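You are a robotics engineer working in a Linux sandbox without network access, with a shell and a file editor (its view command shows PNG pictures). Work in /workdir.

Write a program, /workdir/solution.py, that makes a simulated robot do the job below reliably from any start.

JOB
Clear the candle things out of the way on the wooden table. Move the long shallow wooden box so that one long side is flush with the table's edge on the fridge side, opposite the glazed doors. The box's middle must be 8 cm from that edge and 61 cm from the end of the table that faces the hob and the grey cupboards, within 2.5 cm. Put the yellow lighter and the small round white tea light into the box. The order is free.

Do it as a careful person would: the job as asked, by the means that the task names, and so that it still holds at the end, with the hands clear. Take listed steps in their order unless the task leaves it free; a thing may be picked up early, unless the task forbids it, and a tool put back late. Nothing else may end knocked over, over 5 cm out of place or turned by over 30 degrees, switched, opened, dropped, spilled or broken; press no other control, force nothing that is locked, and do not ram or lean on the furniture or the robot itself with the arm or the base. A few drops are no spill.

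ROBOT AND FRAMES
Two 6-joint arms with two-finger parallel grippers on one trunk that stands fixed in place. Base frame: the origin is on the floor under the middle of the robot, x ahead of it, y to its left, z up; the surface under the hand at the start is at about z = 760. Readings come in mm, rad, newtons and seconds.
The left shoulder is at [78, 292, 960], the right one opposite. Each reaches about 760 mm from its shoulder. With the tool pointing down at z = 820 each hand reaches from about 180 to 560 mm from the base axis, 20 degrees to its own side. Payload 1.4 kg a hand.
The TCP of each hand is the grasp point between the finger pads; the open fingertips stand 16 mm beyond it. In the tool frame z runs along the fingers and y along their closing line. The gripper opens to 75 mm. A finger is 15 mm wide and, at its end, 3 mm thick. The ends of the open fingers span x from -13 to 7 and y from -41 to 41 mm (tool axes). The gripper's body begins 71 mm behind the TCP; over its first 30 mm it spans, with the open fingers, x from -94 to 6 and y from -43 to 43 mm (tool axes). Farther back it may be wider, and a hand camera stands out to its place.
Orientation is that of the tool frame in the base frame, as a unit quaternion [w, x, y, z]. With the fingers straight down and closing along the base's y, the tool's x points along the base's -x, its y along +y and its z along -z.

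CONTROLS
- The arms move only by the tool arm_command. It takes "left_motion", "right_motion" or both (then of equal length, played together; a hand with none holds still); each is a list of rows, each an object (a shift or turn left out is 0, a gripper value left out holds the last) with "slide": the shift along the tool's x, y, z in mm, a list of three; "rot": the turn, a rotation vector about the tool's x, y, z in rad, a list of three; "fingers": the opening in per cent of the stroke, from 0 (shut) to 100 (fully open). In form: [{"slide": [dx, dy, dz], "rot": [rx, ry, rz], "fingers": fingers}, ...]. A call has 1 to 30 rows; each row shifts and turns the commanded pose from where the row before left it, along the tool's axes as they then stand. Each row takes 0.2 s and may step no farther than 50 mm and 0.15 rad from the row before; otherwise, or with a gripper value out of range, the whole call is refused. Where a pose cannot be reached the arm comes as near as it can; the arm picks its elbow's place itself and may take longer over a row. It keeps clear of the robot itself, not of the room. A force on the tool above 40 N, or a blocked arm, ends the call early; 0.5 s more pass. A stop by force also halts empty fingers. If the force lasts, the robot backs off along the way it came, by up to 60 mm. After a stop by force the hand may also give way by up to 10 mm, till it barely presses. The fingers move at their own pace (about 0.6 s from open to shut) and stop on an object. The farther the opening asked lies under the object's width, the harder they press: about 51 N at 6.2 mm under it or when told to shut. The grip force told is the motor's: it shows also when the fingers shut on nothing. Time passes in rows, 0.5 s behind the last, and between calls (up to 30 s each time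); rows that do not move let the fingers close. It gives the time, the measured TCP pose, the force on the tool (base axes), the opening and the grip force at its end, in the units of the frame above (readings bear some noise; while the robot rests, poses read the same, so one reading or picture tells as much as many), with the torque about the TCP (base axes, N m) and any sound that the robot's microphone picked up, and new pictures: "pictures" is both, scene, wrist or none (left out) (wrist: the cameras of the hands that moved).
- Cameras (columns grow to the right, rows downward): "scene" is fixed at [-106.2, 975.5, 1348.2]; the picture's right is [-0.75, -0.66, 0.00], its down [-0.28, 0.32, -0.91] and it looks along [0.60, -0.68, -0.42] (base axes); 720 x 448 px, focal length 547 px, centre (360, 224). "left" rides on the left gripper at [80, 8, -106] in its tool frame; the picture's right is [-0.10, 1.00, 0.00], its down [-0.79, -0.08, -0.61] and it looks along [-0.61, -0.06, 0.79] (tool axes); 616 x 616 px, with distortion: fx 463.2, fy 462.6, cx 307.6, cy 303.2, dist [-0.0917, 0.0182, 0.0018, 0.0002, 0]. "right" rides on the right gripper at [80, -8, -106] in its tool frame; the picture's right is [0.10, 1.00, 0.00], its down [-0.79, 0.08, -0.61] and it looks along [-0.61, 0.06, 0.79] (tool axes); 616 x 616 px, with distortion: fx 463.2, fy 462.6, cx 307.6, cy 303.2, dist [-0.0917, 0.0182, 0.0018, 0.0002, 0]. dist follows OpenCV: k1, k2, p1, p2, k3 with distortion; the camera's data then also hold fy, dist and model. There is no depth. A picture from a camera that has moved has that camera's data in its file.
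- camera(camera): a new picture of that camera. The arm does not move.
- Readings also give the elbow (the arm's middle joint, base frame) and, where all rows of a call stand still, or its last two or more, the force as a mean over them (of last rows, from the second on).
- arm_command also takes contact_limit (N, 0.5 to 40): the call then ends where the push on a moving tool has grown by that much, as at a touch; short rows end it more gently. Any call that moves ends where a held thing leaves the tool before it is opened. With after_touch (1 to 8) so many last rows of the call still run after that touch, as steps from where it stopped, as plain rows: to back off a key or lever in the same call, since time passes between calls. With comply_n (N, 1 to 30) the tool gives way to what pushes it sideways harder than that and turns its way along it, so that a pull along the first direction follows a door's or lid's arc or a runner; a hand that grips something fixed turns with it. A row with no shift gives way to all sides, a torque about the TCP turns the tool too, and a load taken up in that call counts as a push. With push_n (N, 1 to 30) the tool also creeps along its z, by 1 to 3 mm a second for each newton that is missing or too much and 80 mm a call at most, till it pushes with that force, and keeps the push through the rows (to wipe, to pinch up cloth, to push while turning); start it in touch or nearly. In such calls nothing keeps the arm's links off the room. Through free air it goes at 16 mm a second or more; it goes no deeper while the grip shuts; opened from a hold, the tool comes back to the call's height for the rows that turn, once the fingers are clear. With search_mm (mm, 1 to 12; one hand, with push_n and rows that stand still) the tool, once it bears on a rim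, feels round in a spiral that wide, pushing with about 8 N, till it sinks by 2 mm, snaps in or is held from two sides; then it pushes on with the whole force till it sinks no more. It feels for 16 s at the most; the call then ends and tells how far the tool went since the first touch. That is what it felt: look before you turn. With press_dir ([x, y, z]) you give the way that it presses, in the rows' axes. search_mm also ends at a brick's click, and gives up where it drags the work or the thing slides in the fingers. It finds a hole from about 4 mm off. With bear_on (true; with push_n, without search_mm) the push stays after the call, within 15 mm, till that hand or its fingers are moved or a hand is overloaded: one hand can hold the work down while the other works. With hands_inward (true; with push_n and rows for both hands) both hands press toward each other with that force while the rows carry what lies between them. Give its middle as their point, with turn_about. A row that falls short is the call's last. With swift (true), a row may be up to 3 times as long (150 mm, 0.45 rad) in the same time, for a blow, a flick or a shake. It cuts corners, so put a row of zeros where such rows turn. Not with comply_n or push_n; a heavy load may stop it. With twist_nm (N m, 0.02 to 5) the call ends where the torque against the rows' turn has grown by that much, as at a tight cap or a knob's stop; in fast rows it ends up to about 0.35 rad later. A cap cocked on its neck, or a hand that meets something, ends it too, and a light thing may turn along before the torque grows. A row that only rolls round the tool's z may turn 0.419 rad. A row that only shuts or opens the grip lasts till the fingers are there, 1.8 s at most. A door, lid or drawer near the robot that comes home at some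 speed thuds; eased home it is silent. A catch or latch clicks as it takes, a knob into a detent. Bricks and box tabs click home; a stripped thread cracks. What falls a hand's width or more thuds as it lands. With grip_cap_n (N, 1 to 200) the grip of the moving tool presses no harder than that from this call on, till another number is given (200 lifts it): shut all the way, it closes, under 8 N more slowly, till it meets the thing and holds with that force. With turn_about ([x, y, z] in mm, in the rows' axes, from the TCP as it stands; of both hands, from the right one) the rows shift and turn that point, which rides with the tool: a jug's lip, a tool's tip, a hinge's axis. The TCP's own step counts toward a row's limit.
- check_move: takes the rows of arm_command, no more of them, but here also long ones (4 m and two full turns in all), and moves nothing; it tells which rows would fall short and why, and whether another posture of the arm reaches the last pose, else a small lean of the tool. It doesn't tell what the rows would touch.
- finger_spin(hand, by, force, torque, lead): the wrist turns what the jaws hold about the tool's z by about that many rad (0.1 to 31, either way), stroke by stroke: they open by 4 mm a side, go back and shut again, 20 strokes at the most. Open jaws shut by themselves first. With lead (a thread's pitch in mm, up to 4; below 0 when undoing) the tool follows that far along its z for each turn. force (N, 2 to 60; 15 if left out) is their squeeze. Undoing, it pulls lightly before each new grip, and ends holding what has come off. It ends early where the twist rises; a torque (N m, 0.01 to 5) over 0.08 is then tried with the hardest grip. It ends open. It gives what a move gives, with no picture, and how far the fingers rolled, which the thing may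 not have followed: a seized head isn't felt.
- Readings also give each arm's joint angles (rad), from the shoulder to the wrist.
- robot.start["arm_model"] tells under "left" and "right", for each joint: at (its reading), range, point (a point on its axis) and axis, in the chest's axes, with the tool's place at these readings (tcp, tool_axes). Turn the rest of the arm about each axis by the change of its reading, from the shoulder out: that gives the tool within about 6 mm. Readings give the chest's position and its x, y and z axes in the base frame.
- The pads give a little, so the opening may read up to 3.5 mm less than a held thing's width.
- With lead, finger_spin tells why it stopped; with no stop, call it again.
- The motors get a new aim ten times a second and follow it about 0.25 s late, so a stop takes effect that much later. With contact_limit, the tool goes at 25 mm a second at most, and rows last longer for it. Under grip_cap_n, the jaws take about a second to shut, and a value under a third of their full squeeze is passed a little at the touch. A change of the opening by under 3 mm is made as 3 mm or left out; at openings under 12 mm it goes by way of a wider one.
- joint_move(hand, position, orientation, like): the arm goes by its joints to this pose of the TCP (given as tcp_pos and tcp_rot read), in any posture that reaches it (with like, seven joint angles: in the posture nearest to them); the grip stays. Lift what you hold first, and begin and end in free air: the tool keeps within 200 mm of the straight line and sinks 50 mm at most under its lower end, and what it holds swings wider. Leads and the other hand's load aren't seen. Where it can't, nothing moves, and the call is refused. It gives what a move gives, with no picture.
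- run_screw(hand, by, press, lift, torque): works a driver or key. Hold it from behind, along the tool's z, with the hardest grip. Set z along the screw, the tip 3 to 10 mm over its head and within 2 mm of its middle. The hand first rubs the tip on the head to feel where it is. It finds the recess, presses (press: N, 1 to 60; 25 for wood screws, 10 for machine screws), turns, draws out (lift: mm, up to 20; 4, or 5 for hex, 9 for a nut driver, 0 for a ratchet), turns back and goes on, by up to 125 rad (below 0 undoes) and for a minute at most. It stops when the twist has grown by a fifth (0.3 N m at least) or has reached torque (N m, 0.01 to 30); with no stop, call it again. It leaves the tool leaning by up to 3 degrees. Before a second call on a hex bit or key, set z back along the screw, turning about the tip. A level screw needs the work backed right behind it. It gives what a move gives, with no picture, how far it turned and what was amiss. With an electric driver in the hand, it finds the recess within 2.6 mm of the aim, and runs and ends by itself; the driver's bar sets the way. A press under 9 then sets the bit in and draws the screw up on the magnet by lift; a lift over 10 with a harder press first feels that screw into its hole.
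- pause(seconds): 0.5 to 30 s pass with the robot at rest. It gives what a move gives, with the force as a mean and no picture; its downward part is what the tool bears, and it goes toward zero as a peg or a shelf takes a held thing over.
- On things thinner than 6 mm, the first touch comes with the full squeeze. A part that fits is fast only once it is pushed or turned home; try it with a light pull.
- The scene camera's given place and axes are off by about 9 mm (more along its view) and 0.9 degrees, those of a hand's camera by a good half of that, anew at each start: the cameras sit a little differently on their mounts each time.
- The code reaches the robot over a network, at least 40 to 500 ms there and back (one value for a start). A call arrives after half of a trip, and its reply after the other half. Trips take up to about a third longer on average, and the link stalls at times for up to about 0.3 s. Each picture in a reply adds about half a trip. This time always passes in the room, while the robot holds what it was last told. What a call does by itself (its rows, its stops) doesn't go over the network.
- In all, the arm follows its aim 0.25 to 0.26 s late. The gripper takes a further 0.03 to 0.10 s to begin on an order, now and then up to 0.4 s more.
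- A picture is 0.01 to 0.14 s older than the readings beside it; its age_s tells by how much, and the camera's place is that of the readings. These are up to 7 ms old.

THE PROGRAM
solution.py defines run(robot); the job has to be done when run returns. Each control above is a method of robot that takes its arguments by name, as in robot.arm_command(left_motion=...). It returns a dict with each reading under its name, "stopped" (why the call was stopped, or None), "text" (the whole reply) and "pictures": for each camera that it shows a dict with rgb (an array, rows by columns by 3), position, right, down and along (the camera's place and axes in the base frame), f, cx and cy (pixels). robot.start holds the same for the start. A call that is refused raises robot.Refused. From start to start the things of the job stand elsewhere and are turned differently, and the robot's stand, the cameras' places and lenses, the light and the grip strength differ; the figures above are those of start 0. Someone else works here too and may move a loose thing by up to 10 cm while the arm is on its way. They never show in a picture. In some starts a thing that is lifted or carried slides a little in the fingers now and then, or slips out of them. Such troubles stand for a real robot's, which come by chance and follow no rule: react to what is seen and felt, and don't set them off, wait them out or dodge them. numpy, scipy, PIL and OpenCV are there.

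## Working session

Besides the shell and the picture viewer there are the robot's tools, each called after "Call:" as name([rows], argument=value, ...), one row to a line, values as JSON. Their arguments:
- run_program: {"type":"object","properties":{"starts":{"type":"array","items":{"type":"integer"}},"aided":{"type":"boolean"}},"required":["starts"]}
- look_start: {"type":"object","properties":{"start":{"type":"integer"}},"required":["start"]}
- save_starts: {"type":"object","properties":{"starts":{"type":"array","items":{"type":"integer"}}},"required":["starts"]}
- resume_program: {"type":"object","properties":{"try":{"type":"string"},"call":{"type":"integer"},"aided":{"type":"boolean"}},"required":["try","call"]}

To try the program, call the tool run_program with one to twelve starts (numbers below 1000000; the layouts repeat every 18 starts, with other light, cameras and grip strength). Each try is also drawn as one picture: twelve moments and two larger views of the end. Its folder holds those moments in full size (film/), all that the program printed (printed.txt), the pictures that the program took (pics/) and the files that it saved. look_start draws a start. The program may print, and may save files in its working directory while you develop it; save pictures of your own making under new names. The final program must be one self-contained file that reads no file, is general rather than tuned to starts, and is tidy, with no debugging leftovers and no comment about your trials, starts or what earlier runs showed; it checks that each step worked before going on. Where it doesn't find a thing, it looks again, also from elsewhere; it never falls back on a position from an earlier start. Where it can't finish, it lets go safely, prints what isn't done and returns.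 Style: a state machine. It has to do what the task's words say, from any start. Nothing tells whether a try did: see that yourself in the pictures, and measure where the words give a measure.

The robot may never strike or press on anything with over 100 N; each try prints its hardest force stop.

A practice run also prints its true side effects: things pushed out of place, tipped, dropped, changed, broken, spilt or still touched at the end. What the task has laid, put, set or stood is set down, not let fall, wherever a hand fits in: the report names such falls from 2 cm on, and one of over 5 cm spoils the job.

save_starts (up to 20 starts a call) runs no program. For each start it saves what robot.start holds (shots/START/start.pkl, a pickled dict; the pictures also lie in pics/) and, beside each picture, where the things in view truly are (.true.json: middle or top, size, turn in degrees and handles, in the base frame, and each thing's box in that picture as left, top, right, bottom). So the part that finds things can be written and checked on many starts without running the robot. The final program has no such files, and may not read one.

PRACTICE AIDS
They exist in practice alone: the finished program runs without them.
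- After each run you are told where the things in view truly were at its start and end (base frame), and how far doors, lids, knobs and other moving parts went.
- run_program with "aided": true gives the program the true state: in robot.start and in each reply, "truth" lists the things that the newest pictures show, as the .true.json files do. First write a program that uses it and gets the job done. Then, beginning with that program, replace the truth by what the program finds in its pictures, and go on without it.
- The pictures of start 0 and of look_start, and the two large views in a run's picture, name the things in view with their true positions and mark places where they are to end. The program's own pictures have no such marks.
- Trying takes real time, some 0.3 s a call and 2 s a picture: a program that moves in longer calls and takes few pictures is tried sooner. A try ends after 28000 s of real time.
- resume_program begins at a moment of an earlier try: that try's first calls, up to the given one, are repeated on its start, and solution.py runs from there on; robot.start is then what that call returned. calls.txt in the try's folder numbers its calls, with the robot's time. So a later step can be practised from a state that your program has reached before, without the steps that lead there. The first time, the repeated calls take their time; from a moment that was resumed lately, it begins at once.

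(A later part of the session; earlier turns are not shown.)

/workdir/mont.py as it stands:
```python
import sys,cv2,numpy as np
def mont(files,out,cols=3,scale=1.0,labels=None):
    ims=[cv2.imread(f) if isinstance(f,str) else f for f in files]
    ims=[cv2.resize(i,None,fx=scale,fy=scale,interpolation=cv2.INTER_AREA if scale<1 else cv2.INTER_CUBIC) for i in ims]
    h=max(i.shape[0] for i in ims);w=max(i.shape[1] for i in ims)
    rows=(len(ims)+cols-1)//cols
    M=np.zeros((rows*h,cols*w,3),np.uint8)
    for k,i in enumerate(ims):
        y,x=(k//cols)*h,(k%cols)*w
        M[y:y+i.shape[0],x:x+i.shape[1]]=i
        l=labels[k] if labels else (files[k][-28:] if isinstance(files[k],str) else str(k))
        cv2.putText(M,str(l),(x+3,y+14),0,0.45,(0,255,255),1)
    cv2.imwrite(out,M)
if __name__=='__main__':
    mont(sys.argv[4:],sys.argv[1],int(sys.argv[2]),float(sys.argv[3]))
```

View /workdir/pics/m1.png

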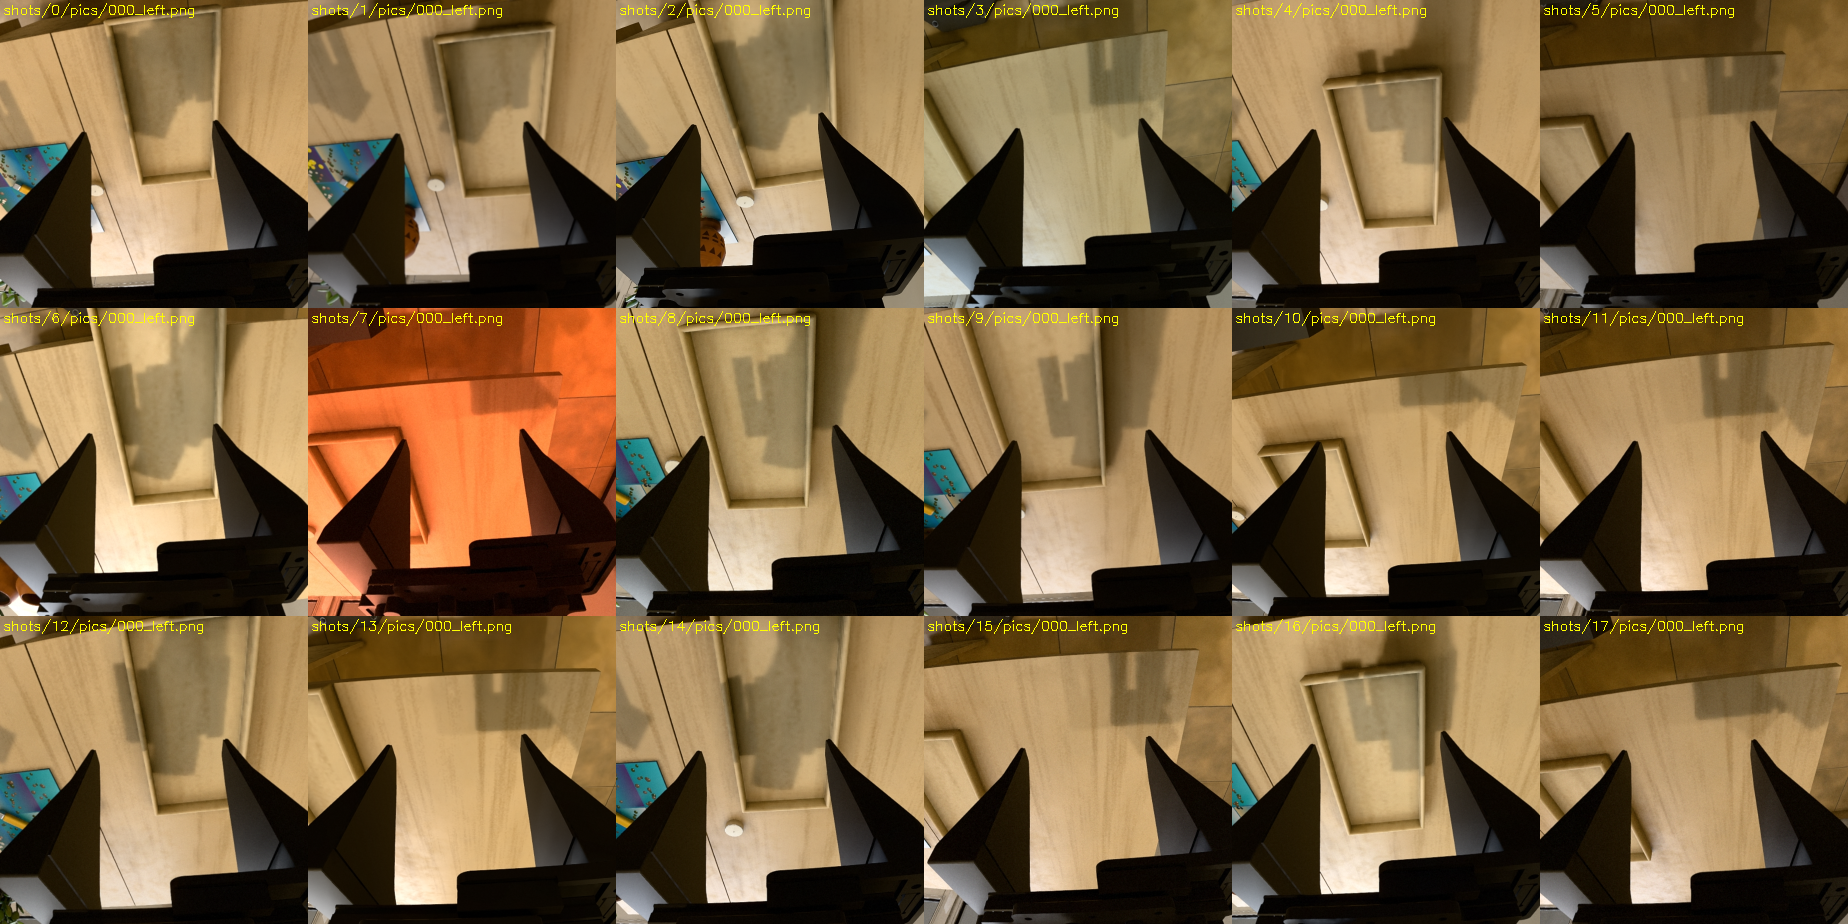

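View /workdir/pics/m2.png

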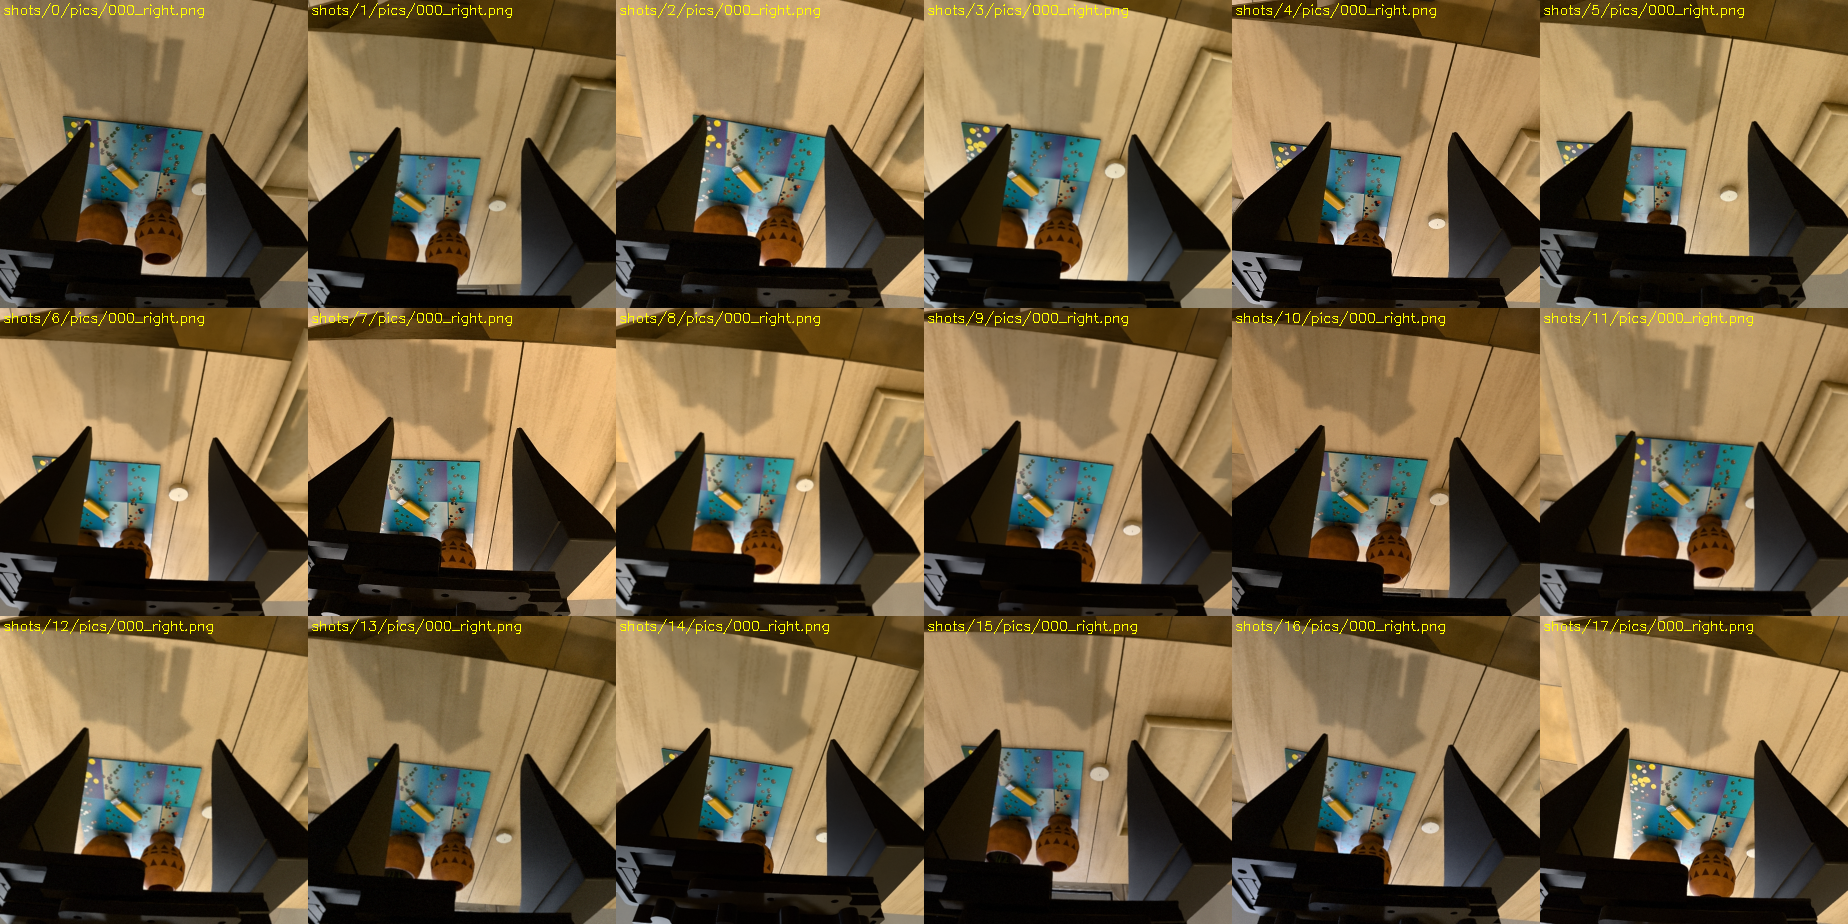

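Call:
look_start(start=15)

```text
time_s: 0.0
left_tcp_pos: [256.8, 462.6, 1028.7]
left_tcp_rot: [0.0, 0.001, 1.0, 0.006]
left_wrist_force: [0.1, 0.0, -0.7]
left_torque: [-0.02, 0.01, 0.06]
left_finger_gap: 75.0
left_finger_force: 0.1
left_joint angles: [-0.588, 0.079, 0.0, 1.55, 1.506, 1.581, -0.59]
left_elbow: [94.0, 323.0, 1223.0]
right_tcp_pos: [260.2, -77.7, 1014.6]
right_tcp_rot: [-0.003, -0.005, 1.0, 0.004]
right_wrist_force: [-0.2, 0.7, 0.8]
right_torque: [-0.01, 0.02, 0.0]
right_finger_gap: 75.0
right_finger_force: 0.2
right_joint angles: [0.735, 0.23, 0.0, 1.429, 1.478, 1.562, 0.724]
right_elbow: [120.1, -246.2, 1217.0]
chest position: [-0.1, 0.1, 960.0]
chest axes: [[1.0, 0.0, 0.0], [0.0, 1.0, 0.0], [0.0, 0.0, 1.0]]
pictures: runs/002_start15/pics/000_scene.png, runs/002_start15/pics/000_right.png, runs/002_start15/pics/000_left.png
```

```bash
cd /workdir; ls runs/*; python3 mont.py pics/m1.png 2 1.0 runs/002_start15/pics/000_left.png runs/002_start15/pics/000_right.png; python3 mont.py pics/m2.png 1 2.0 runs/002_start15/pics/000_scene.png
```

```text
pics
```

View /workdir/pics/m1.png

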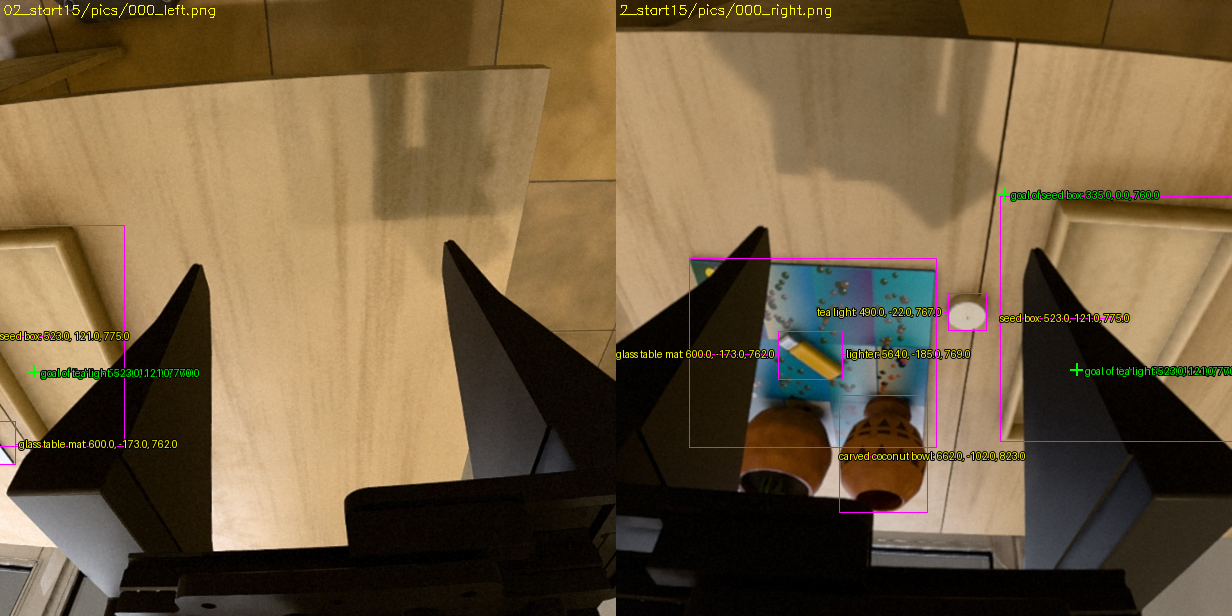

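View /workdir/pics/m2.png

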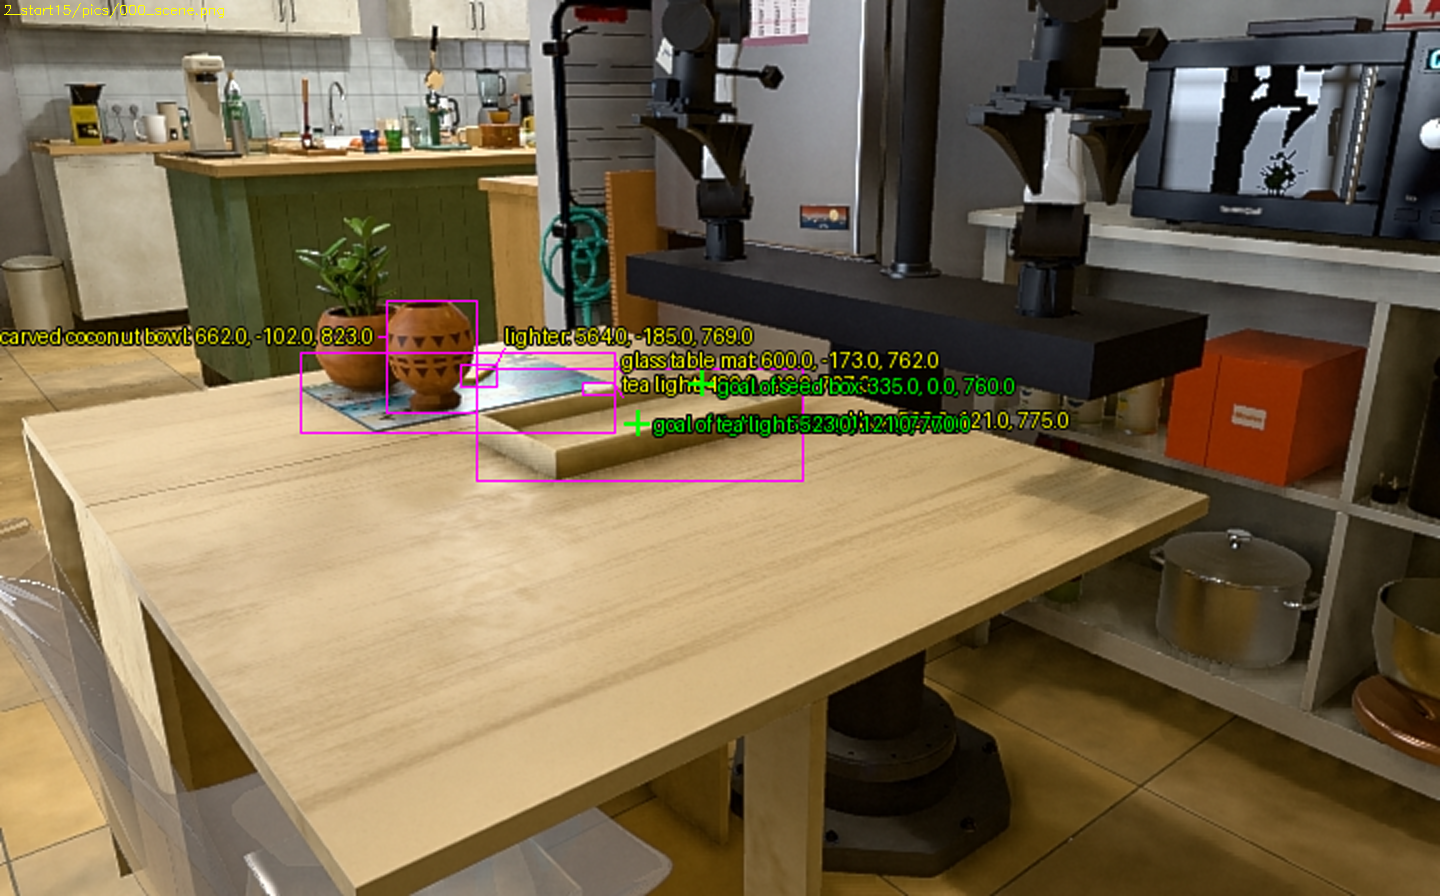

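```bash
cd /workdir; cat shots/15/pics/000_right.true.json; echo; cat shots/15/pics/000_left.true.json; echo; cat > lib.py <<'E'
import numpy as np, json, pickle, cv2
from scipy.spatial.transform import Rotation as Rot
from scipy.optimize import least_squares
def camRt(p):
    R=np.array([p['right'],p['down'],p['along']],float).T
    U,_,V=np.linalg.svd(R)
    return U@V,np.array(p['position'],float)
def proj(p,X,R=None,t=None):
    if R is None: R,t=camRt(p)
    c=(np.asarray(X,float)-t)@R
    x,y=c[...,0]/c[...,2],c[...,1]/c[...,2]
    if 'dist' in p:
        k1,k2,p1,p2,k3=p['dist']; r2=x*x+y*y
        g=1+k1*r2+k2*r2*r2+k3*r2**3
        x,y=x*g+2*p1*x*y+p2*(r2+2*x*x),y*g+p1*(r2+2*y*y)+2*p2*x*y
    return np.stack([p['f']*x+p['cx'],p.get('fy',p['f'])*y+p['cy']],-1)
def corners(t):
    c=np.array(t['centre']);s=np.array(t['size'])/2
    a=np.radians(t['yaw'])
    R=Rot.from_euler('z',a).as_matrix()
    if t['name']=='tea light':
        th=np.linspace(0,2*np.pi,48,endpoint=False)
        return np.array([c+[19*np.cos(q),19*np.sin(q),z] for q in th for z in(-7,7)])
    return np.array([c+R@(s*[i,j,k]) for i in(-1,1) for j in(-1,1) for k in(-1,1)])
E
python3 -c "
from lib import *
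for s in [0,15]:
  d=pickle.load(open(f'shots/{s}/start.pkl','rb'))
  for c in ['scene','right','left']:
    p=d['pictures'][c]
    for t in json.load(open(f'shots/{s}/pics/000_{c}.true.json'))['things']:
        if 'box' in t:
            uv=proj(p,corners(t)); print(s,c,t['name'],t['box'],np.r_[uv.min(0),uv.max(0)].round())
"
```

```text
{"time_s": 0.0, "things": [{"name": "seed box", "centre": [523.0, 121.0, 775.0], "size": [320.0, 160.0, 30.0], "yaw": 0.0, "tilt": 0, "foot_top_z": [760.0, 790.0], "box": [384, 196, 632, 441]}, {"name": "drop-leaf table", "top": [650.0, 280.0, 760.0], "size": [720.0, 600.0], "yaw": 0.0}, {"name": "lighter", "centre": [564.0, -185.0, 769.0], "size": [78.0, 22.0, 11.0], "yaw": 42.0, "tilt": 0, "foot_top_z": [764.0, 775.0], "box": [162, 331, 226, 379]}, {"name": "tea light", "centre": [490.0, -22.0, 767.0], "size": [38.0, 38.0, 14.0], "yaw": -29.0, "tilt": 0, "foot_top_z": [760.0, 774.0], "box": [332, 293, 370, 330]}, {"name": "glass table mat", "centre": [600.0, -173.0, 762.0], "size": [310.0, 235.0, 4.0], "yaw": 0.0, "tilt": 0, "foot_top_z": [760.0, 764.0], "box": [73, 258, 320, 447]}, {"name": "carved coconut bowl", "centre": [662.0, -102.0, 823.0], "size": [100.0, 100.0, 118.0], "yaw": 0.0, "tilt": 0, "foot_top_z": [764.0, 882.0], "box": [223, 395, 311, 512]}]}
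{"time_s": 0.0, "things": [{"name": "seed box", "centre": [523.0, 121.0, 775.0], "size": [320.0, 160.0, 30.0], "yaw": 0.0, "tilt": 0, "foot_top_z": [760.0, 790.0], "box": [-17, 225, 124, 446]}, {"name": "drop-leaf table", "top": [650.0, 280.0, 760.0], "size": [720.0, 600.0], "yaw": 0.0}, {"name": "lighter", "centre": [564.0, -185.0, 769.0], "size": [78.0, 22.0, 11.0], "yaw": 42.0, "tilt": 0, "foot_top_z": [764.0, 775.0]}, {"name": "tea light", "centre": [490.0, -22.0, 767.0], "size": [38.0, 38.0, 14.0], "yaw": -29.0, "tilt": 0, "foot_top_z": [760.0, 774.0]}, {"name": "glass table mat", "centre": [600.0, -173.0, 762.0], "size": [310.0, 235.0, 4.0], "yaw": 0.0, "tilt": 0, "foot_top_z": [760.0, 764.0], "box": [-17, 421, 15, 464]}, {"name": "carved coconut bowl", "centre": [662.0, -102.0, 823.0], "size": [100.0, 100.0, 118.0], "yaw": 0.0, "tilt": 0, "foot_top_z": [764.0, 882.0]}]}
0 scene seed box [333, 247, 513, 350] [336. 249. 519. 354.]
0 scene lighter [430, 214, 461, 221] [433. 216. 465. 224.]
0 scene tea light [397, 231, 413, 244] [400. 234. 417. 246.]
0 scene glass table mat [356, 197, 506, 253] [359. 193. 510. 256.]
0 scene carved coconut bowl [376, 172, 416, 224] [371. 169. 428. 233.]
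0 scene jade plant [391, 129, 437, 205] [387. 133. 453. 217.]
0 right seed box [505, 130, 633, 402] [503.  27. 923. 402.]
0 right lighter [212, 322, 278, 379] [210. 330. 281. 393.]
0 right tea light [382, 355, 412, 391] [383. 362. 423. 397.]
0 right glass table mat [125, 231, 405, 456] [123. 244. 405. 473.]
0 right carved coconut bowl [269, 400, 367, 531] [267. 394. 386. 553.]
0 right jade plant [151, 406, 256, 490] [ 97. 396. 265. 629.]
0 left seed box [204, 7, 451, 372] [228.  17. 464. 371.]
0 left lighter [25, 362, 65, 389] [ 33. 348. 104. 395.]
0 left tea light [183, 360, 210, 392] [181. 355. 216. 386.]
0 left glass table mat [-18, 285, 209, 466] [-60. 277. 212. 462.]
0 left carved coconut bowl [182, 454, 185, 487] [ 75. 391. 207. 524.]
0 left jade plant [-11, 555, 53, 617] [-56. 404. 137. 591.]
15 scene seed box [238, 184, 401, 240] [234. 185. 396. 241.]
15 scene lighter [230, 182, 248, 193] [226. 183. 245. 195.]
15 scene tea light [291, 191, 307, 197] [287. 193. 303. 202.]
15 scene glass table mat [150, 176, 307, 216] [146. 177. 303. 218.]
15 scene carved coconut bowl [193, 150, 238, 206] [180. 149. 244. 213.]
15 right seed box [384, 196, 632, 441] [361. 229. 606. 471.]
15 right lighter [162, 331, 226, 379] [144. 347. 211. 403.]
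15 right tea light [332, 293, 370, 330] [316. 317. 354. 354.]
15 right glass table mat [73, 258, 320, 447] [ 62. 274. 307. 475.]
15 right carved coconut bowl [223, 395, 311, 512] [192. 403. 295. 546.]
15 left seed box [-17, 225, 124, 446] [-124.  242.  145.  469.]
15 left glass table mat [-17, 421, 15, 464] [-299.  328.    2.  486.]
```

```bash
cd /workdir; cat > kin.py <<'E'
import numpy as np
from scipy.spatial.transform import Rotation as Rot
def rv(v): return Rot.from_rotvec(v).as_matrix()
def quat2R(q): return Rot.from_quat([q[1],q[2],q[3],q[0]]).as_matrix()
def R2quat(R):
    x,y,z,w=Rot.from_matrix(R).as_quat(); return [w,x,y,z]
DOWN=np.diag([-1.,1,-1])
def toolR(yaw,tilt=0.,roll=0.):
    return rv([0,0,np.radians(yaw)])@rv([0,-np.radians(tilt),0])@rv([np.radians(roll),0,0])@DOWN
class Kin:
    def __init__(s,m,chest=(0,0,960)):
        s.use=[i for i,a in enumerate(m['axis']) if np.linalg.norm(a)>.5]
        s.at=np.array(m['at'])[s.use]; s.rng=np.array(m['range'])[s.use]
        s.pt=np.array(m['point'])[s.use]+chest; s.ax=np.array(m['axis'])[s.use]
        s.ax/=np.linalg.norm(s.ax,axis=1)[:,None]
        s.tcp=np.array(m['tcp'])+chest; 
        U,_,V=np.linalg.svd(np.array(m['tool_axes']).T); s.R=U@V
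    def fk(s,q,full=False):
        R=np.eye(3);t=np.zeros(3);P=[];A=[]
        for p,a,d in zip(s.pt,s.ax,q-s.at):
            P.append(R@p+t);A.append(R@a)
            Q=rv(a*d); t=t+R@(p-Q@p); R=R@Q
        if full: return R@s.tcp+t,R@s.R,np.array(P),np.array(A)
        return R@s.tcp+t,R@s.R
    def ik(s,p,R,q=None):
        q=(s.at if q is None else q).copy()
        for _ in range(60):
            p0,R0,P,A=s.fk(q,True)
            e=np.r_[p-p0,200*Rot.from_matrix(R@R0.T).as_rotvec()]
            if np.linalg.norm(e)<.05: break
            J=np.c_[np.cross(A,p0-P),200*A].T
            dq=np.linalg.solve(J.T@J+100*np.eye(6),J.T@e)
            dq*=min(1,.3/np.abs(dq).max())
            q=np.clip(q+dq,s.rng[:,0],s.rng[:,1])
        return q,np.linalg.norm(e)
E
python3 -c "
from lib import *; from kin import *
np.set_printoptions(precision=2,suppress=True,linewidth=150)
d=pickle.load(open('shots/0/start.pkl','rb'))
K={h:Kin(d['arm_model'][h]) for h in('left','right')}
for s in range(1,18,4):
    e=pickle.load(open(f'shots/{s}/start.pkl','rb'))
    for h in K:
        p,R=K[h].fk(np.array(e[h+'_joint angles'])[K[h].use]); print(s,h,p-e[h+'_tcp_pos'],np.degrees(Rot.from_matrix(R@quat2R(e[h+'_tcp_rot']).T).as_rotvec()))
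def t(h,p,yaw,tilt):
    q,e=K[h].ik(np.array(p,float),toolR(yaw,tilt)); print(h,p,yaw,tilt,'q',q,'err %.1f'%e)
for tl in (0,10,20,30): t('right',[564,-135,775],42,tl)
for tl in (10,20,30): t('right',[564,-85,775],42,tl)
for tl in (10,20,30,40): t('left',[646,93,775],-20,tl)
for z in (1050,1100,1150,1200,1250):
  for tl in (0,15,30): t('left',[330,300,z],0,tl)
t('left',[335,130,780],-90,0);t('left',[335,130,780],-45,0);t('left',[260,0,780],-90,0);t('left',[410,0,780],-90,0);t('left',[480,330,780],0,0);t('left',[260,50,780],90,0)
"
```

```text
1 left [ 0.01 -0.04  0.03] [ 0.03  0.03 -0.  ]
1 right [0.3  0.41 0.37] [ 0.04 -0.08 -0.  ]
5 left [ 0.29  0.06 -0.1 ] [-0.04 -0.05 -0.12]
5 right [-0.05 -0.31 -0.2 ] [-0.04  0.12 -0.  ]
9 left [ 0.23 -0.42 -0.06] [ 0.04 -0.07 -0.12]
9 right [-0.13 -0.17 -0.07] [ 0.04  0.14 -0.  ]
13 left [-0.09  0.17  0.01] [-0.04 -0.08 -0.  ]
13 right [ 0.08 -0.2   0.21] [-0.03 -0.01 -0.  ]
17 left [ 0.04 -0.06 -0.21] [-0.05 -0.03 -0.  ]
17 right [-0.13 -0.03 -0.11] [-0.07  0.14 -0.  ]
right [564, -135, 775] 42 0 q [ 0.35  1.33  0.52  1.21  1.57 -0.39] err 25.3
right [564, -135, 775] 42 10 q [ 0.33  1.39  0.37  1.22  1.5  -0.4 ] err 0.0
right [564, -135, 775] 42 20 q [ 0.3   1.07  1.03  0.72  1.43 -0.41] err 0.0
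right [564, -135, 775] 42 30 q [ 0.28  0.92  1.36  0.39  1.35 -0.4 ] err 0.0
right [564, -85, 775] 42 10 q [ 0.41  1.36  0.44  1.15  1.52 -0.32] err 12.9
right [564, -85, 775] 42 20 q [ 0.39  1.16  0.85  0.8   1.46 -0.32] err 0.0
right [564, -85, 775] 42 30 q [ 0.37  0.98  1.24  0.42  1.39 -0.31] err 0.0
left [646, 93, 775] -20 10 q [ 0.34  1.56  0.06  1.23  1.57 -0.01] err 67.1
left [646, 93, 775] -20 20 q [ 0.34  1.51  0.17  1.05  1.57 -0.01] err 35.6
left [646, 93, 775] -20 30 q [ 0.34  1.49  0.24  0.88  1.57 -0.01] err 3.3
left [646, 93, 775] -20 40 q [ 0.34  1.15  0.98  0.31  1.56 -0.01] err 0.0
left [330, 300, 1050] 0 0 q [-0.    0.2   1.32  1.54  1.57 -0.  ] err 27.1
left [330, 300, 1050] 0 15 q [-0.   -0.05  1.58  1.35  1.57  0.  ] err 0.0
left [330, 300, 1050] 0 30 q [-0.   -0.29  1.83  1.08  1.57 -0.  ] err 0.0
left [330, 300, 1100] 0 0 q [-0.    0.38  0.71  1.54  1.57 -0.  ] err 161.1
left [330, 300, 1100] 0 15 q [-0.    0.03  1.29  1.54  1.57 -0.  ] err 8.6
left [330, 300, 1100] 0 30 q [-0.   -0.22  1.57  1.27  1.57 -0.  ] err 0.0
left [330, 300, 1150] 0 0 q [-0.    0.35  0.4   1.52  1.57 -0.  ] err 271.0
left [330, 300, 1150] 0 15 q [-0.    0.25  0.64  1.54  1.57 -0.  ] err 139.8
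left [330, 300, 1150] 0 30 q [-0.   -0.11  1.25  1.48  1.57 -0.  ] err 0.0
left [330, 300, 1200] 0 0 q [ 0.    0.29  0.33  1.48  1.57 -0.  ] err 276.1
left [330, 300, 1200] 0 15 q [-0.    0.25  0.38  1.51  1.57 -0.  ] err 231.1
left [330, 300, 1200] 0 30 q [-0.    0.13  0.64  1.54  1.57 -0.  ] err 98.4
left [330, 300, 1250] 0 0 q [ 0.    0.24  0.33  1.45  1.56 -0.  ] err 267.5
left [330, 300, 1250] 0 15 q [ 0.    0.2   0.33  1.47  1.57 -0.  ] err 227.4
left [330, 300, 1250] 0 30 q [-0.    0.17  0.33  1.51  1.57 -0.  ] err 188.9
left [335, 130, 780] -90 0 q [ 0.66  0.55  1.98  0.62  1.57 -0.91] err 0.0
left [335, 130, 780] -45 0 q [ 0.58  0.6   1.88  0.66  1.57 -0.2 ] err 0.0
left [260, 0, 780] -90 0 q [ 1.04  0.7   1.71  0.73  1.57 -0.53] err 0.0
left [410, 0, 780] -90 0 q [ 0.78  1.05  1.05  1.04  1.57 -0.79] err 0.0
left [480, 330, 780] 0 0 q [-0.06  0.93  1.27  0.94  1.57 -0.06] err 0.0
left [260, 50, 780] 90 0 q [0.79 0.37 2.27 0.5  1.57 2.06] err 62.4
```

```bash
cd /workdir; mkdir -p exp; cat > exp/common.py <<'E'
import numpy as np, pickle, cv2
from scipy.spatial.transform import Rotation as Rot
np.set_printoptions(precision=1,suppress=True,linewidth=160)
def rv(v): return Rot.from_rotvec(v).as_matrix()
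def lg(R): return Rot.from_matrix(R).as_rotvec()
def quat2R(q): return Rot.from_quat([q[1],q[2],q[3],q[0]]).as_matrix()
DOWN=np.diag([-1.,1,-1])
def toolR(yaw,tilt=0.,roll=0.):
    return rv([0,0,np.radians(yaw)])@rv([0,-np.radians(tilt),0])@rv([np.radians(roll),0,0])@DOWN
class Rig:
    def __init__(s,robot):
        s.r=robot; s.last=robot.start; s.log=[dict(robot.start)]
        s.cmd={h:(np.array(robot.start[h+'_tcp_pos']),quat2R(robot.start[h+'_tcp_rot'])) for h in('left','right')}
    def meas(s,h): return np.array(s.last[h+'_tcp_pos']),quat2R(s.last[h+'_tcp_rot'])
    def go(s,tg,fingers=None,step=35,**kw):
        n=1
        for h,(p,R) in tg.items():
            p0,R0=s.cmd[h]
            n=max(n,int(np.ceil(np.linalg.norm(np.array(p)-p0)/step)),int(np.ceil(np.linalg.norm(lg(R0.T@R))/.12)))
        m={}
        for h,(p,R) in tg.items():
            p0,R0=s.cmd[h]; w=lg(R0.T@R)/n; d=(np.array(p)-p0)/n; rows=[]
            for i in range(n):
                row={'slide':((R0@rv(w*i)).T@d).tolist(),'rot':w.tolist()}
                if fingers is not None: row['fingers']=fingers
                rows.append(row)
            m[h+'_motion']=rows; s.cmd[h]=(np.array(p,float),R)
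        s.last=s.r.arm_command(**m,**kw); s.note()
    def note(s):
        d=dict(s.last); d['cmd']=dict(s.cmd); s.log.append(d)
        for h in s.cmd:
            p,R=s.meas(h); print(len(s.log)-1,'t%.1f'%s.last['time_s'],h,'cmd',s.cmd[h][0],'err',p-s.cmd[h][0],np.degrees(lg(R@s.cmd[h][1].T)),'F',s.last[h+'_wrist_force'],'gap',s.last[h+'_finger_gap'],s.last['stopped'])
    def cam(s,c):
        s.last=s.r.camera(camera=c); d=dict(s.last); d['cmd']=dict(s.cmd); s.log.append(d)
    def save(s): pickle.dump(s.log,open('log.pkl','wb'))
E
cat > exp/e1.py <<'E'
def run(robot):
    g=Rig(robot)
    L=[([290,330,1040],0,5),([230,330,1060],0,12),([260,400,1040],20,5),([260,200,1040],-25,5),([230,160,1060],-45,12),([330,250,1150],-15,30),
       ([400,250,980],-10,0),([380,150,900],-30,0),([450,280,880],0,0),([335,150,880],-90,0),([335,150,880],-45,0),([500,120,880],-25,25),([290,330,1040],0,5)]
    Rr=[([290,-200,1040],15,5),([230,-200,1060],30,12),([260,-150,1040],40,5),([330,-200,1150],20,30),([400,-200,980],20,0),([440,-200,900],42,20),([480,-200,860],42,25),([400,-150,880],10,0),([290,-200,1040],15,5),([290,-250,1000],0,0),([330,-250,900],0,0),([330,-250,900],45,0),([290,-200,1040],15,5)]
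    for i,(l,r) in enumerate(zip(L,Rr)):
        g.go({'left':(l[0],toolR(*l[1:])),'right':(r[0],toolR(*r[1:]))},pictures='wrist' if i%4 else 'both')
    print(g.last['text'])
    for i in range(3): g.go({'left':g.cmd['left']})
    g.go({'left':g.cmd['left']},fingers=0,pictures='wrist')
    g.go({'left':g.cmd['left']},fingers=50,pictures='wrist')
    g.save()
E
cat exp/common.py exp/e1.py > solution.py
```

```text
(no output)
```

Call:
run_program(starts=[0], aided=true)

```text
start 0: the program ran to its end; ended at 33 s after 18 calls; force stops 0; side effects: none; picture: runs/003_start0/film.png
truly, at the start (base frame, mm): seed box middle [401.0, 207.0, 775.0], turned 0.0 degrees; drop-leaf table top [650.0, 330.0, 760.0], turned 0.0 degrees; lighter middle [564.0, -135.0, 769.0], turned 42.0 degrees; tea light middle [575.0, 22.0, 767.0], turned -84.0 degrees; glass table mat middle [600.0, -123.0, 762.0], turned 0.0 degrees; carved coconut bowl middle [662.0, -52.0, 823.0], turned 0.0 degrees; jade plant middle [690.0, -175.0, 854.0], turned 0.0 degrees
truly, at the end (base frame, mm): seed box middle [401.0, 207.0, 775.0], turned 0.0 degrees; drop-leaf table top [650.0, 330.0, 760.0], turned 0.0 degrees; lighter middle [564.0, -135.0, 769.0], turned 42.0 degrees; tea light middle [575.0, 22.0, 767.0], turned -84.0 degrees; glass table mat middle [600.0, -123.0, 762.0], turned 0.0 degrees; jade plant middle [690.0, -175.0, 854.0], turned 0.0 degrees
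.9 None
11 t23.1 right cmd [ 330. -250.  900.] err [-0.1  0.3  4.2] [-0.1 -0.3  0. ] F [-0.2, -0.1, 1.0] gap 74.9 None
12 t25.3 left cmd [500. 120. 880.] err [-3.1  1.   2.8] [ 0.3  0.1 -0.2] F [-4.1, 1.3, -0.4] gap 74.9 None
12 t25.3 right cmd [ 330. -250.  900.] err [ 0.4 -1.  -1.6] [-0.4  0.6 -0.7] F [1.0, 0.8, -1.0] gap 74.9 None
13 t28.1 left cmd [ 290.  330. 1040.] err [ 0.8 -1.4 -2.8] [-0.2  0.6  0.2] F [1.1, -2.4, -1.5] gap 74.9 None
13 t28.1 right cmd [ 290. -200. 1040.] err [ 0.   0.1 -3.7] [ 0.1  1.3 -0. ] F [-1.2, -1.9, -3.2] gap 74.9 None
time_s: 28.1
left_tcp_pos: [290.8, 328.6, 1037.2]
left_tcp_rot: [0.038, -0.002, 0.999, -0.002]
left_wrist_force: [1.1, -2.4, -1.5]
left_torque: [-0.02, -0.06, 0.05]
left_finger_gap: 74.9
left_finger_force: 0.0
left_joint angles: [-0.11, -0.03, 0.0, 1.616, 1.48, 1.56, -0.106]
left_elbow: [72.0, 300.9, 1224.1]
right_tcp_pos: [290.0, -199.9, 1036.3]
right_tcp_rot: [0.032, -0.13, 0.991, 0.008]
right_wrist_force: [-1.2, -1.9, -3.2]
right_torque: [0.07, -0.02, 0.05]
right_finger_gap: 74.9
right_finger_force: 0.1
right_joint angles: [0.389, 0.047, 0.0, 1.543, 1.485, 1.573, 0.127]
right_elbow: [90.3, -288.0, 1224.0]
left joints allow a turn about the tool's z of: [2.094, -2.269]
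right joints allow a turn about the tool's z of: [1.92, -2.269]
chest position: [0.2, 0.1, 960.0]
chest axes: [[1.0, 0.0, 0.0], [0.0, 1.0, 0.0], [0.0, 0.0, 1.0]]
14 t29.2 left cmd [ 290.  330. 1040.] err [ 0.8 -1.3 -2.8] [-0.1  0.6  0.2] F [1.0, -0.5, -2.5] gap 74.9 None
14 t29.2 right cmd [ 290. -200. 1040.] err [ 0.1  0.1 -3.7] [ 0.1  1.3 -0. ] F [-0.4, -1.4, -3.5] gap 74.9 None
15 t30.0 left cmd [ 290.  330. 1040.] err [ 0.8 -1.3 -2.8] [-0.1  0.6  0.2] F [0.2, -1.4, -1.7] gap 74.9 None
15 t30.0 right cmd [ 290. -200. 1040.] err [ 0.1  0.1 -3.6] [ 0.1  1.3 -0. ] F [0.0, -0.5, -2.4] gap 74.9 None
16 t30.9 left cmd [ 290.  330. 1040.] err [ 0.8 -1.3 -2.7] [-0.1  0.6  0.2] F [-0.2, -0.3, -2.6] gap 74.9 None
16 t30.9 right cmd [ 290. -200. 1040.] err [ 0.1  0.1 -3.6] [ 0.1  1.3 -0. ] F [0.2, -0.6, -1.8] gap 74.9 None
17 t32.1 left cmd [ 290.  330. 1040.] err [ 0.4 -1.1 -2.4] [-0.1  0.8 -0. ] F [-3.3, 0.0, -3.8] gap 0.0 None
17 t32.1 right cmd [ 290. -200. 1040.] err [ 0.1  0.1 -3.5] [0.1 1.2 0.1] F [0.5, -0.3, -1.2] gap 74.9 None
18 t33.2 left cmd [ 290.  330. 1040.] err [ 0.5 -0.8 -2.1] [-0.1  0.6  0.1] F [-0.9, 0.1, -1.8] gap 38.0 None
18 t33.2 right cmd [ 290. -200. 1040.] err [ 0.2  0.2 -3.5] [0.1 1.2 0.1] F [0.8, -0.2, -3.1] gap 74.9 None
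```

```bash
cd /workdir; ls runs/003_start0 runs/003_start0/pics | head -40; head -26 runs/003_start0/printed.txt; python3 mont.py pics/m1.png 5 0.6 runs/003_start0/pics/*left.png; python3 mont.py pics/m2.png 5 0.6 runs/003_start0/pics/*right.png
```

```text
runs/003_start0:
calls.txt
film
film.png
log.pkl
pics
printed.txt
solution.py

runs/003_start0/pics:
000_left.json
000_left.png
000_right.json
000_right.png
000_scene.json
000_scene.png
001_left.json
001_left.png
001_right.json
001_right.png
001_scene.json
001_scene.png
002_left.json
002_left.png
002_right.json
002_right.png
003_left.json
003_left.png
003_right.json
003_right.png
004_left.json
004_left.png
004_right.json
004_right.png
006_left.json
006_left.png
006_right.json
006_right.png
006_scene.json
006_scene.png
1 t1.6 left cmd [ 290.  330. 1040.] err [ 0.1  1.4 -1.7] [0.3 0.6 0.4] F [2.2, -0.8, 0.7] gap 74.9 None
1 t1.6 right cmd [ 290. -200. 1040.] err [ 2.   2.7 -0.7] [ 0.   0.1 -0.2] F [5.1, 1.2, 1.9] gap 74.9 None
2 t3.2 left cmd [ 230.  330. 1060.] err [ 1.4 -0.2  0. ] [ 0.3 -0.   0. ] F [2.8, 1.0, 3.2] gap 74.9 None
2 t3.2 right cmd [ 230. -200. 1060.] err [2.5 0.7 0.8] [ 0.1 -0.2 -0.3] F [2.2, -0.2, 2.0] gap 74.9 None
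3 t4.8 left cmd [ 260.  400. 1040.] err [-2.2 -2.6 -1.2] [-0.5  0.1 -0.7] F [-3.5, -3.9, -4.6] gap 74.9 None
3 t4.8 right cmd [ 260. -150. 1040.] err [-1.5 -1.7  0.3] [-0.1 -0.2 -0.6] F [-2.3, -2.9, -3.4] gap 74.9 None
4 t6.9 left cmd [ 260.  200. 1040.] err [-2.   0.6 -0.1] [-0.4  0.3 -0. ] F [-2.8, 2.5, -3.6] gap 74.9 None
4 t6.9 right cmd [ 330. -200. 1150.] err [-1.5  0.  -5.1] [-0.7  1.1  0.1] F [-2.1, 0.9, -4.2] gap 74.9 None
5 t8.9 left cmd [ 230.  160. 1060.] err [ 0.8  1.9 -2. ] [0.5 0.5 0.5] F [2.3, -2.8, 1.8] gap 74.9 None
5 t8.9 right cmd [ 400. -200.  980.] err [-2.3  0.1  0. ] [-0.2 -0.2 -0.3] F [-7.4, -2.0, -2.5] gap 74.9 None
6 t11.0 left cmd [ 330.  250. 1150.] err [-0.3  1.4 -0.2] [ 0.3 -0.2 -0.3] F [-3.5, -0.2, -5.5] gap 74.9 None
6 t11.0 right cmd [ 440. -200.  900.] err [-0.3 -1.3 -2.4] [-0.3  0.7 -0.5] F [4.8, 1.1, 1.0] gap 74.9 None
7 t13.0 left cmd [400. 250. 980.] err [-1.5 -1.3  1.5] [-0.2 -0.1 -0.2] F [-7.4, 0.1, -3.7] gap 74.9 None
7 t13.0 right cmd [ 480. -200.  860.] err [-0.5 -1.3  4.3] [-0.6 -0.3 -0.4] F [-1.9, 0.9, 1.9] gap 74.9 None
8 t15.1 left cmd [380. 150. 900.] err [1.2 0.2 4.5] [-0.5 -0.6  0.5] F [-3.8, 3.0, 0.1] gap 74.9 None
8 t15.1 right cmd [ 400. -150.  880.] err [ 0.  -1.2  2.5] [ 0.4 -0.3 -0.1] F [-5.3, -1.9, -0.7] gap 74.9 None
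9 t17.3 left cmd [450. 280. 880.] err [-0.6  1.8  2.5] [ 0.2 -0.5 -0.3] F [-9.8, 0.3, -1.0] gap 74.9 None
9 t17.3 right cmd [ 290. -200. 1040.] err [ 1.  -0.3 -3.5] [-0.2  0.9 -0.6] F [-0.4, -0.5, -2.2] gap 74.9 None
10 t21.0 left cmd [335. 150. 880.] err [ 1.2  0.1 -1.2] [0.1 0.4 0.3] F [2.4, -1.5, 0.1] gap 74.9 None
10 t21.0 right cmd [ 290. -250. 1000.] err [ 0.  -0.2  1.8] [-0.2  0.3  0.2] F [1.4, 1.0, 2.5] gap 74.9 None
11 t23.1 left cmd [335. 150. 880.] err [-1.9  0.4  1.2] [-0.2  0.1 -0.4] F [-0.6, -0.5, -0.8] gap 74.9 None
11 t23.1 right cmd [ 330. -250.  900.] err [-0.1  0.3  4.2] [-0.1 -0.3  0. ] F [-0.2, -0.1, 1.0] gap 74.9 None
12 t25.3 left cmd [500. 120. 880.] err [-3.1  1.   2.8] [ 0.3  0.1 -0.2] F [-4.1, 1.3, -0.4] gap 74.9 None
12 t25.3 right cmd [ 330. -250.  900.] err [ 0.4 -1.  -1.6] [-0.4  0.6 -0.7] F [1.0, 0.8, -1.0] gap 74.9 None
13 t28.1 left cmd [ 290.  330. 1040.] err [ 0.8 -1.4 -2.8] [-0.2  0.6  0.2] F [1.1, -2.4, -1.5] gap 74.9 None
13 t28.1 right cmd [ 290. -200. 1040.] err [ 0.   0.1 -3.7] [ 0.1  1.3 -0. ] F [-1.2, -1.9, -3.2] gap 74.9 None
```

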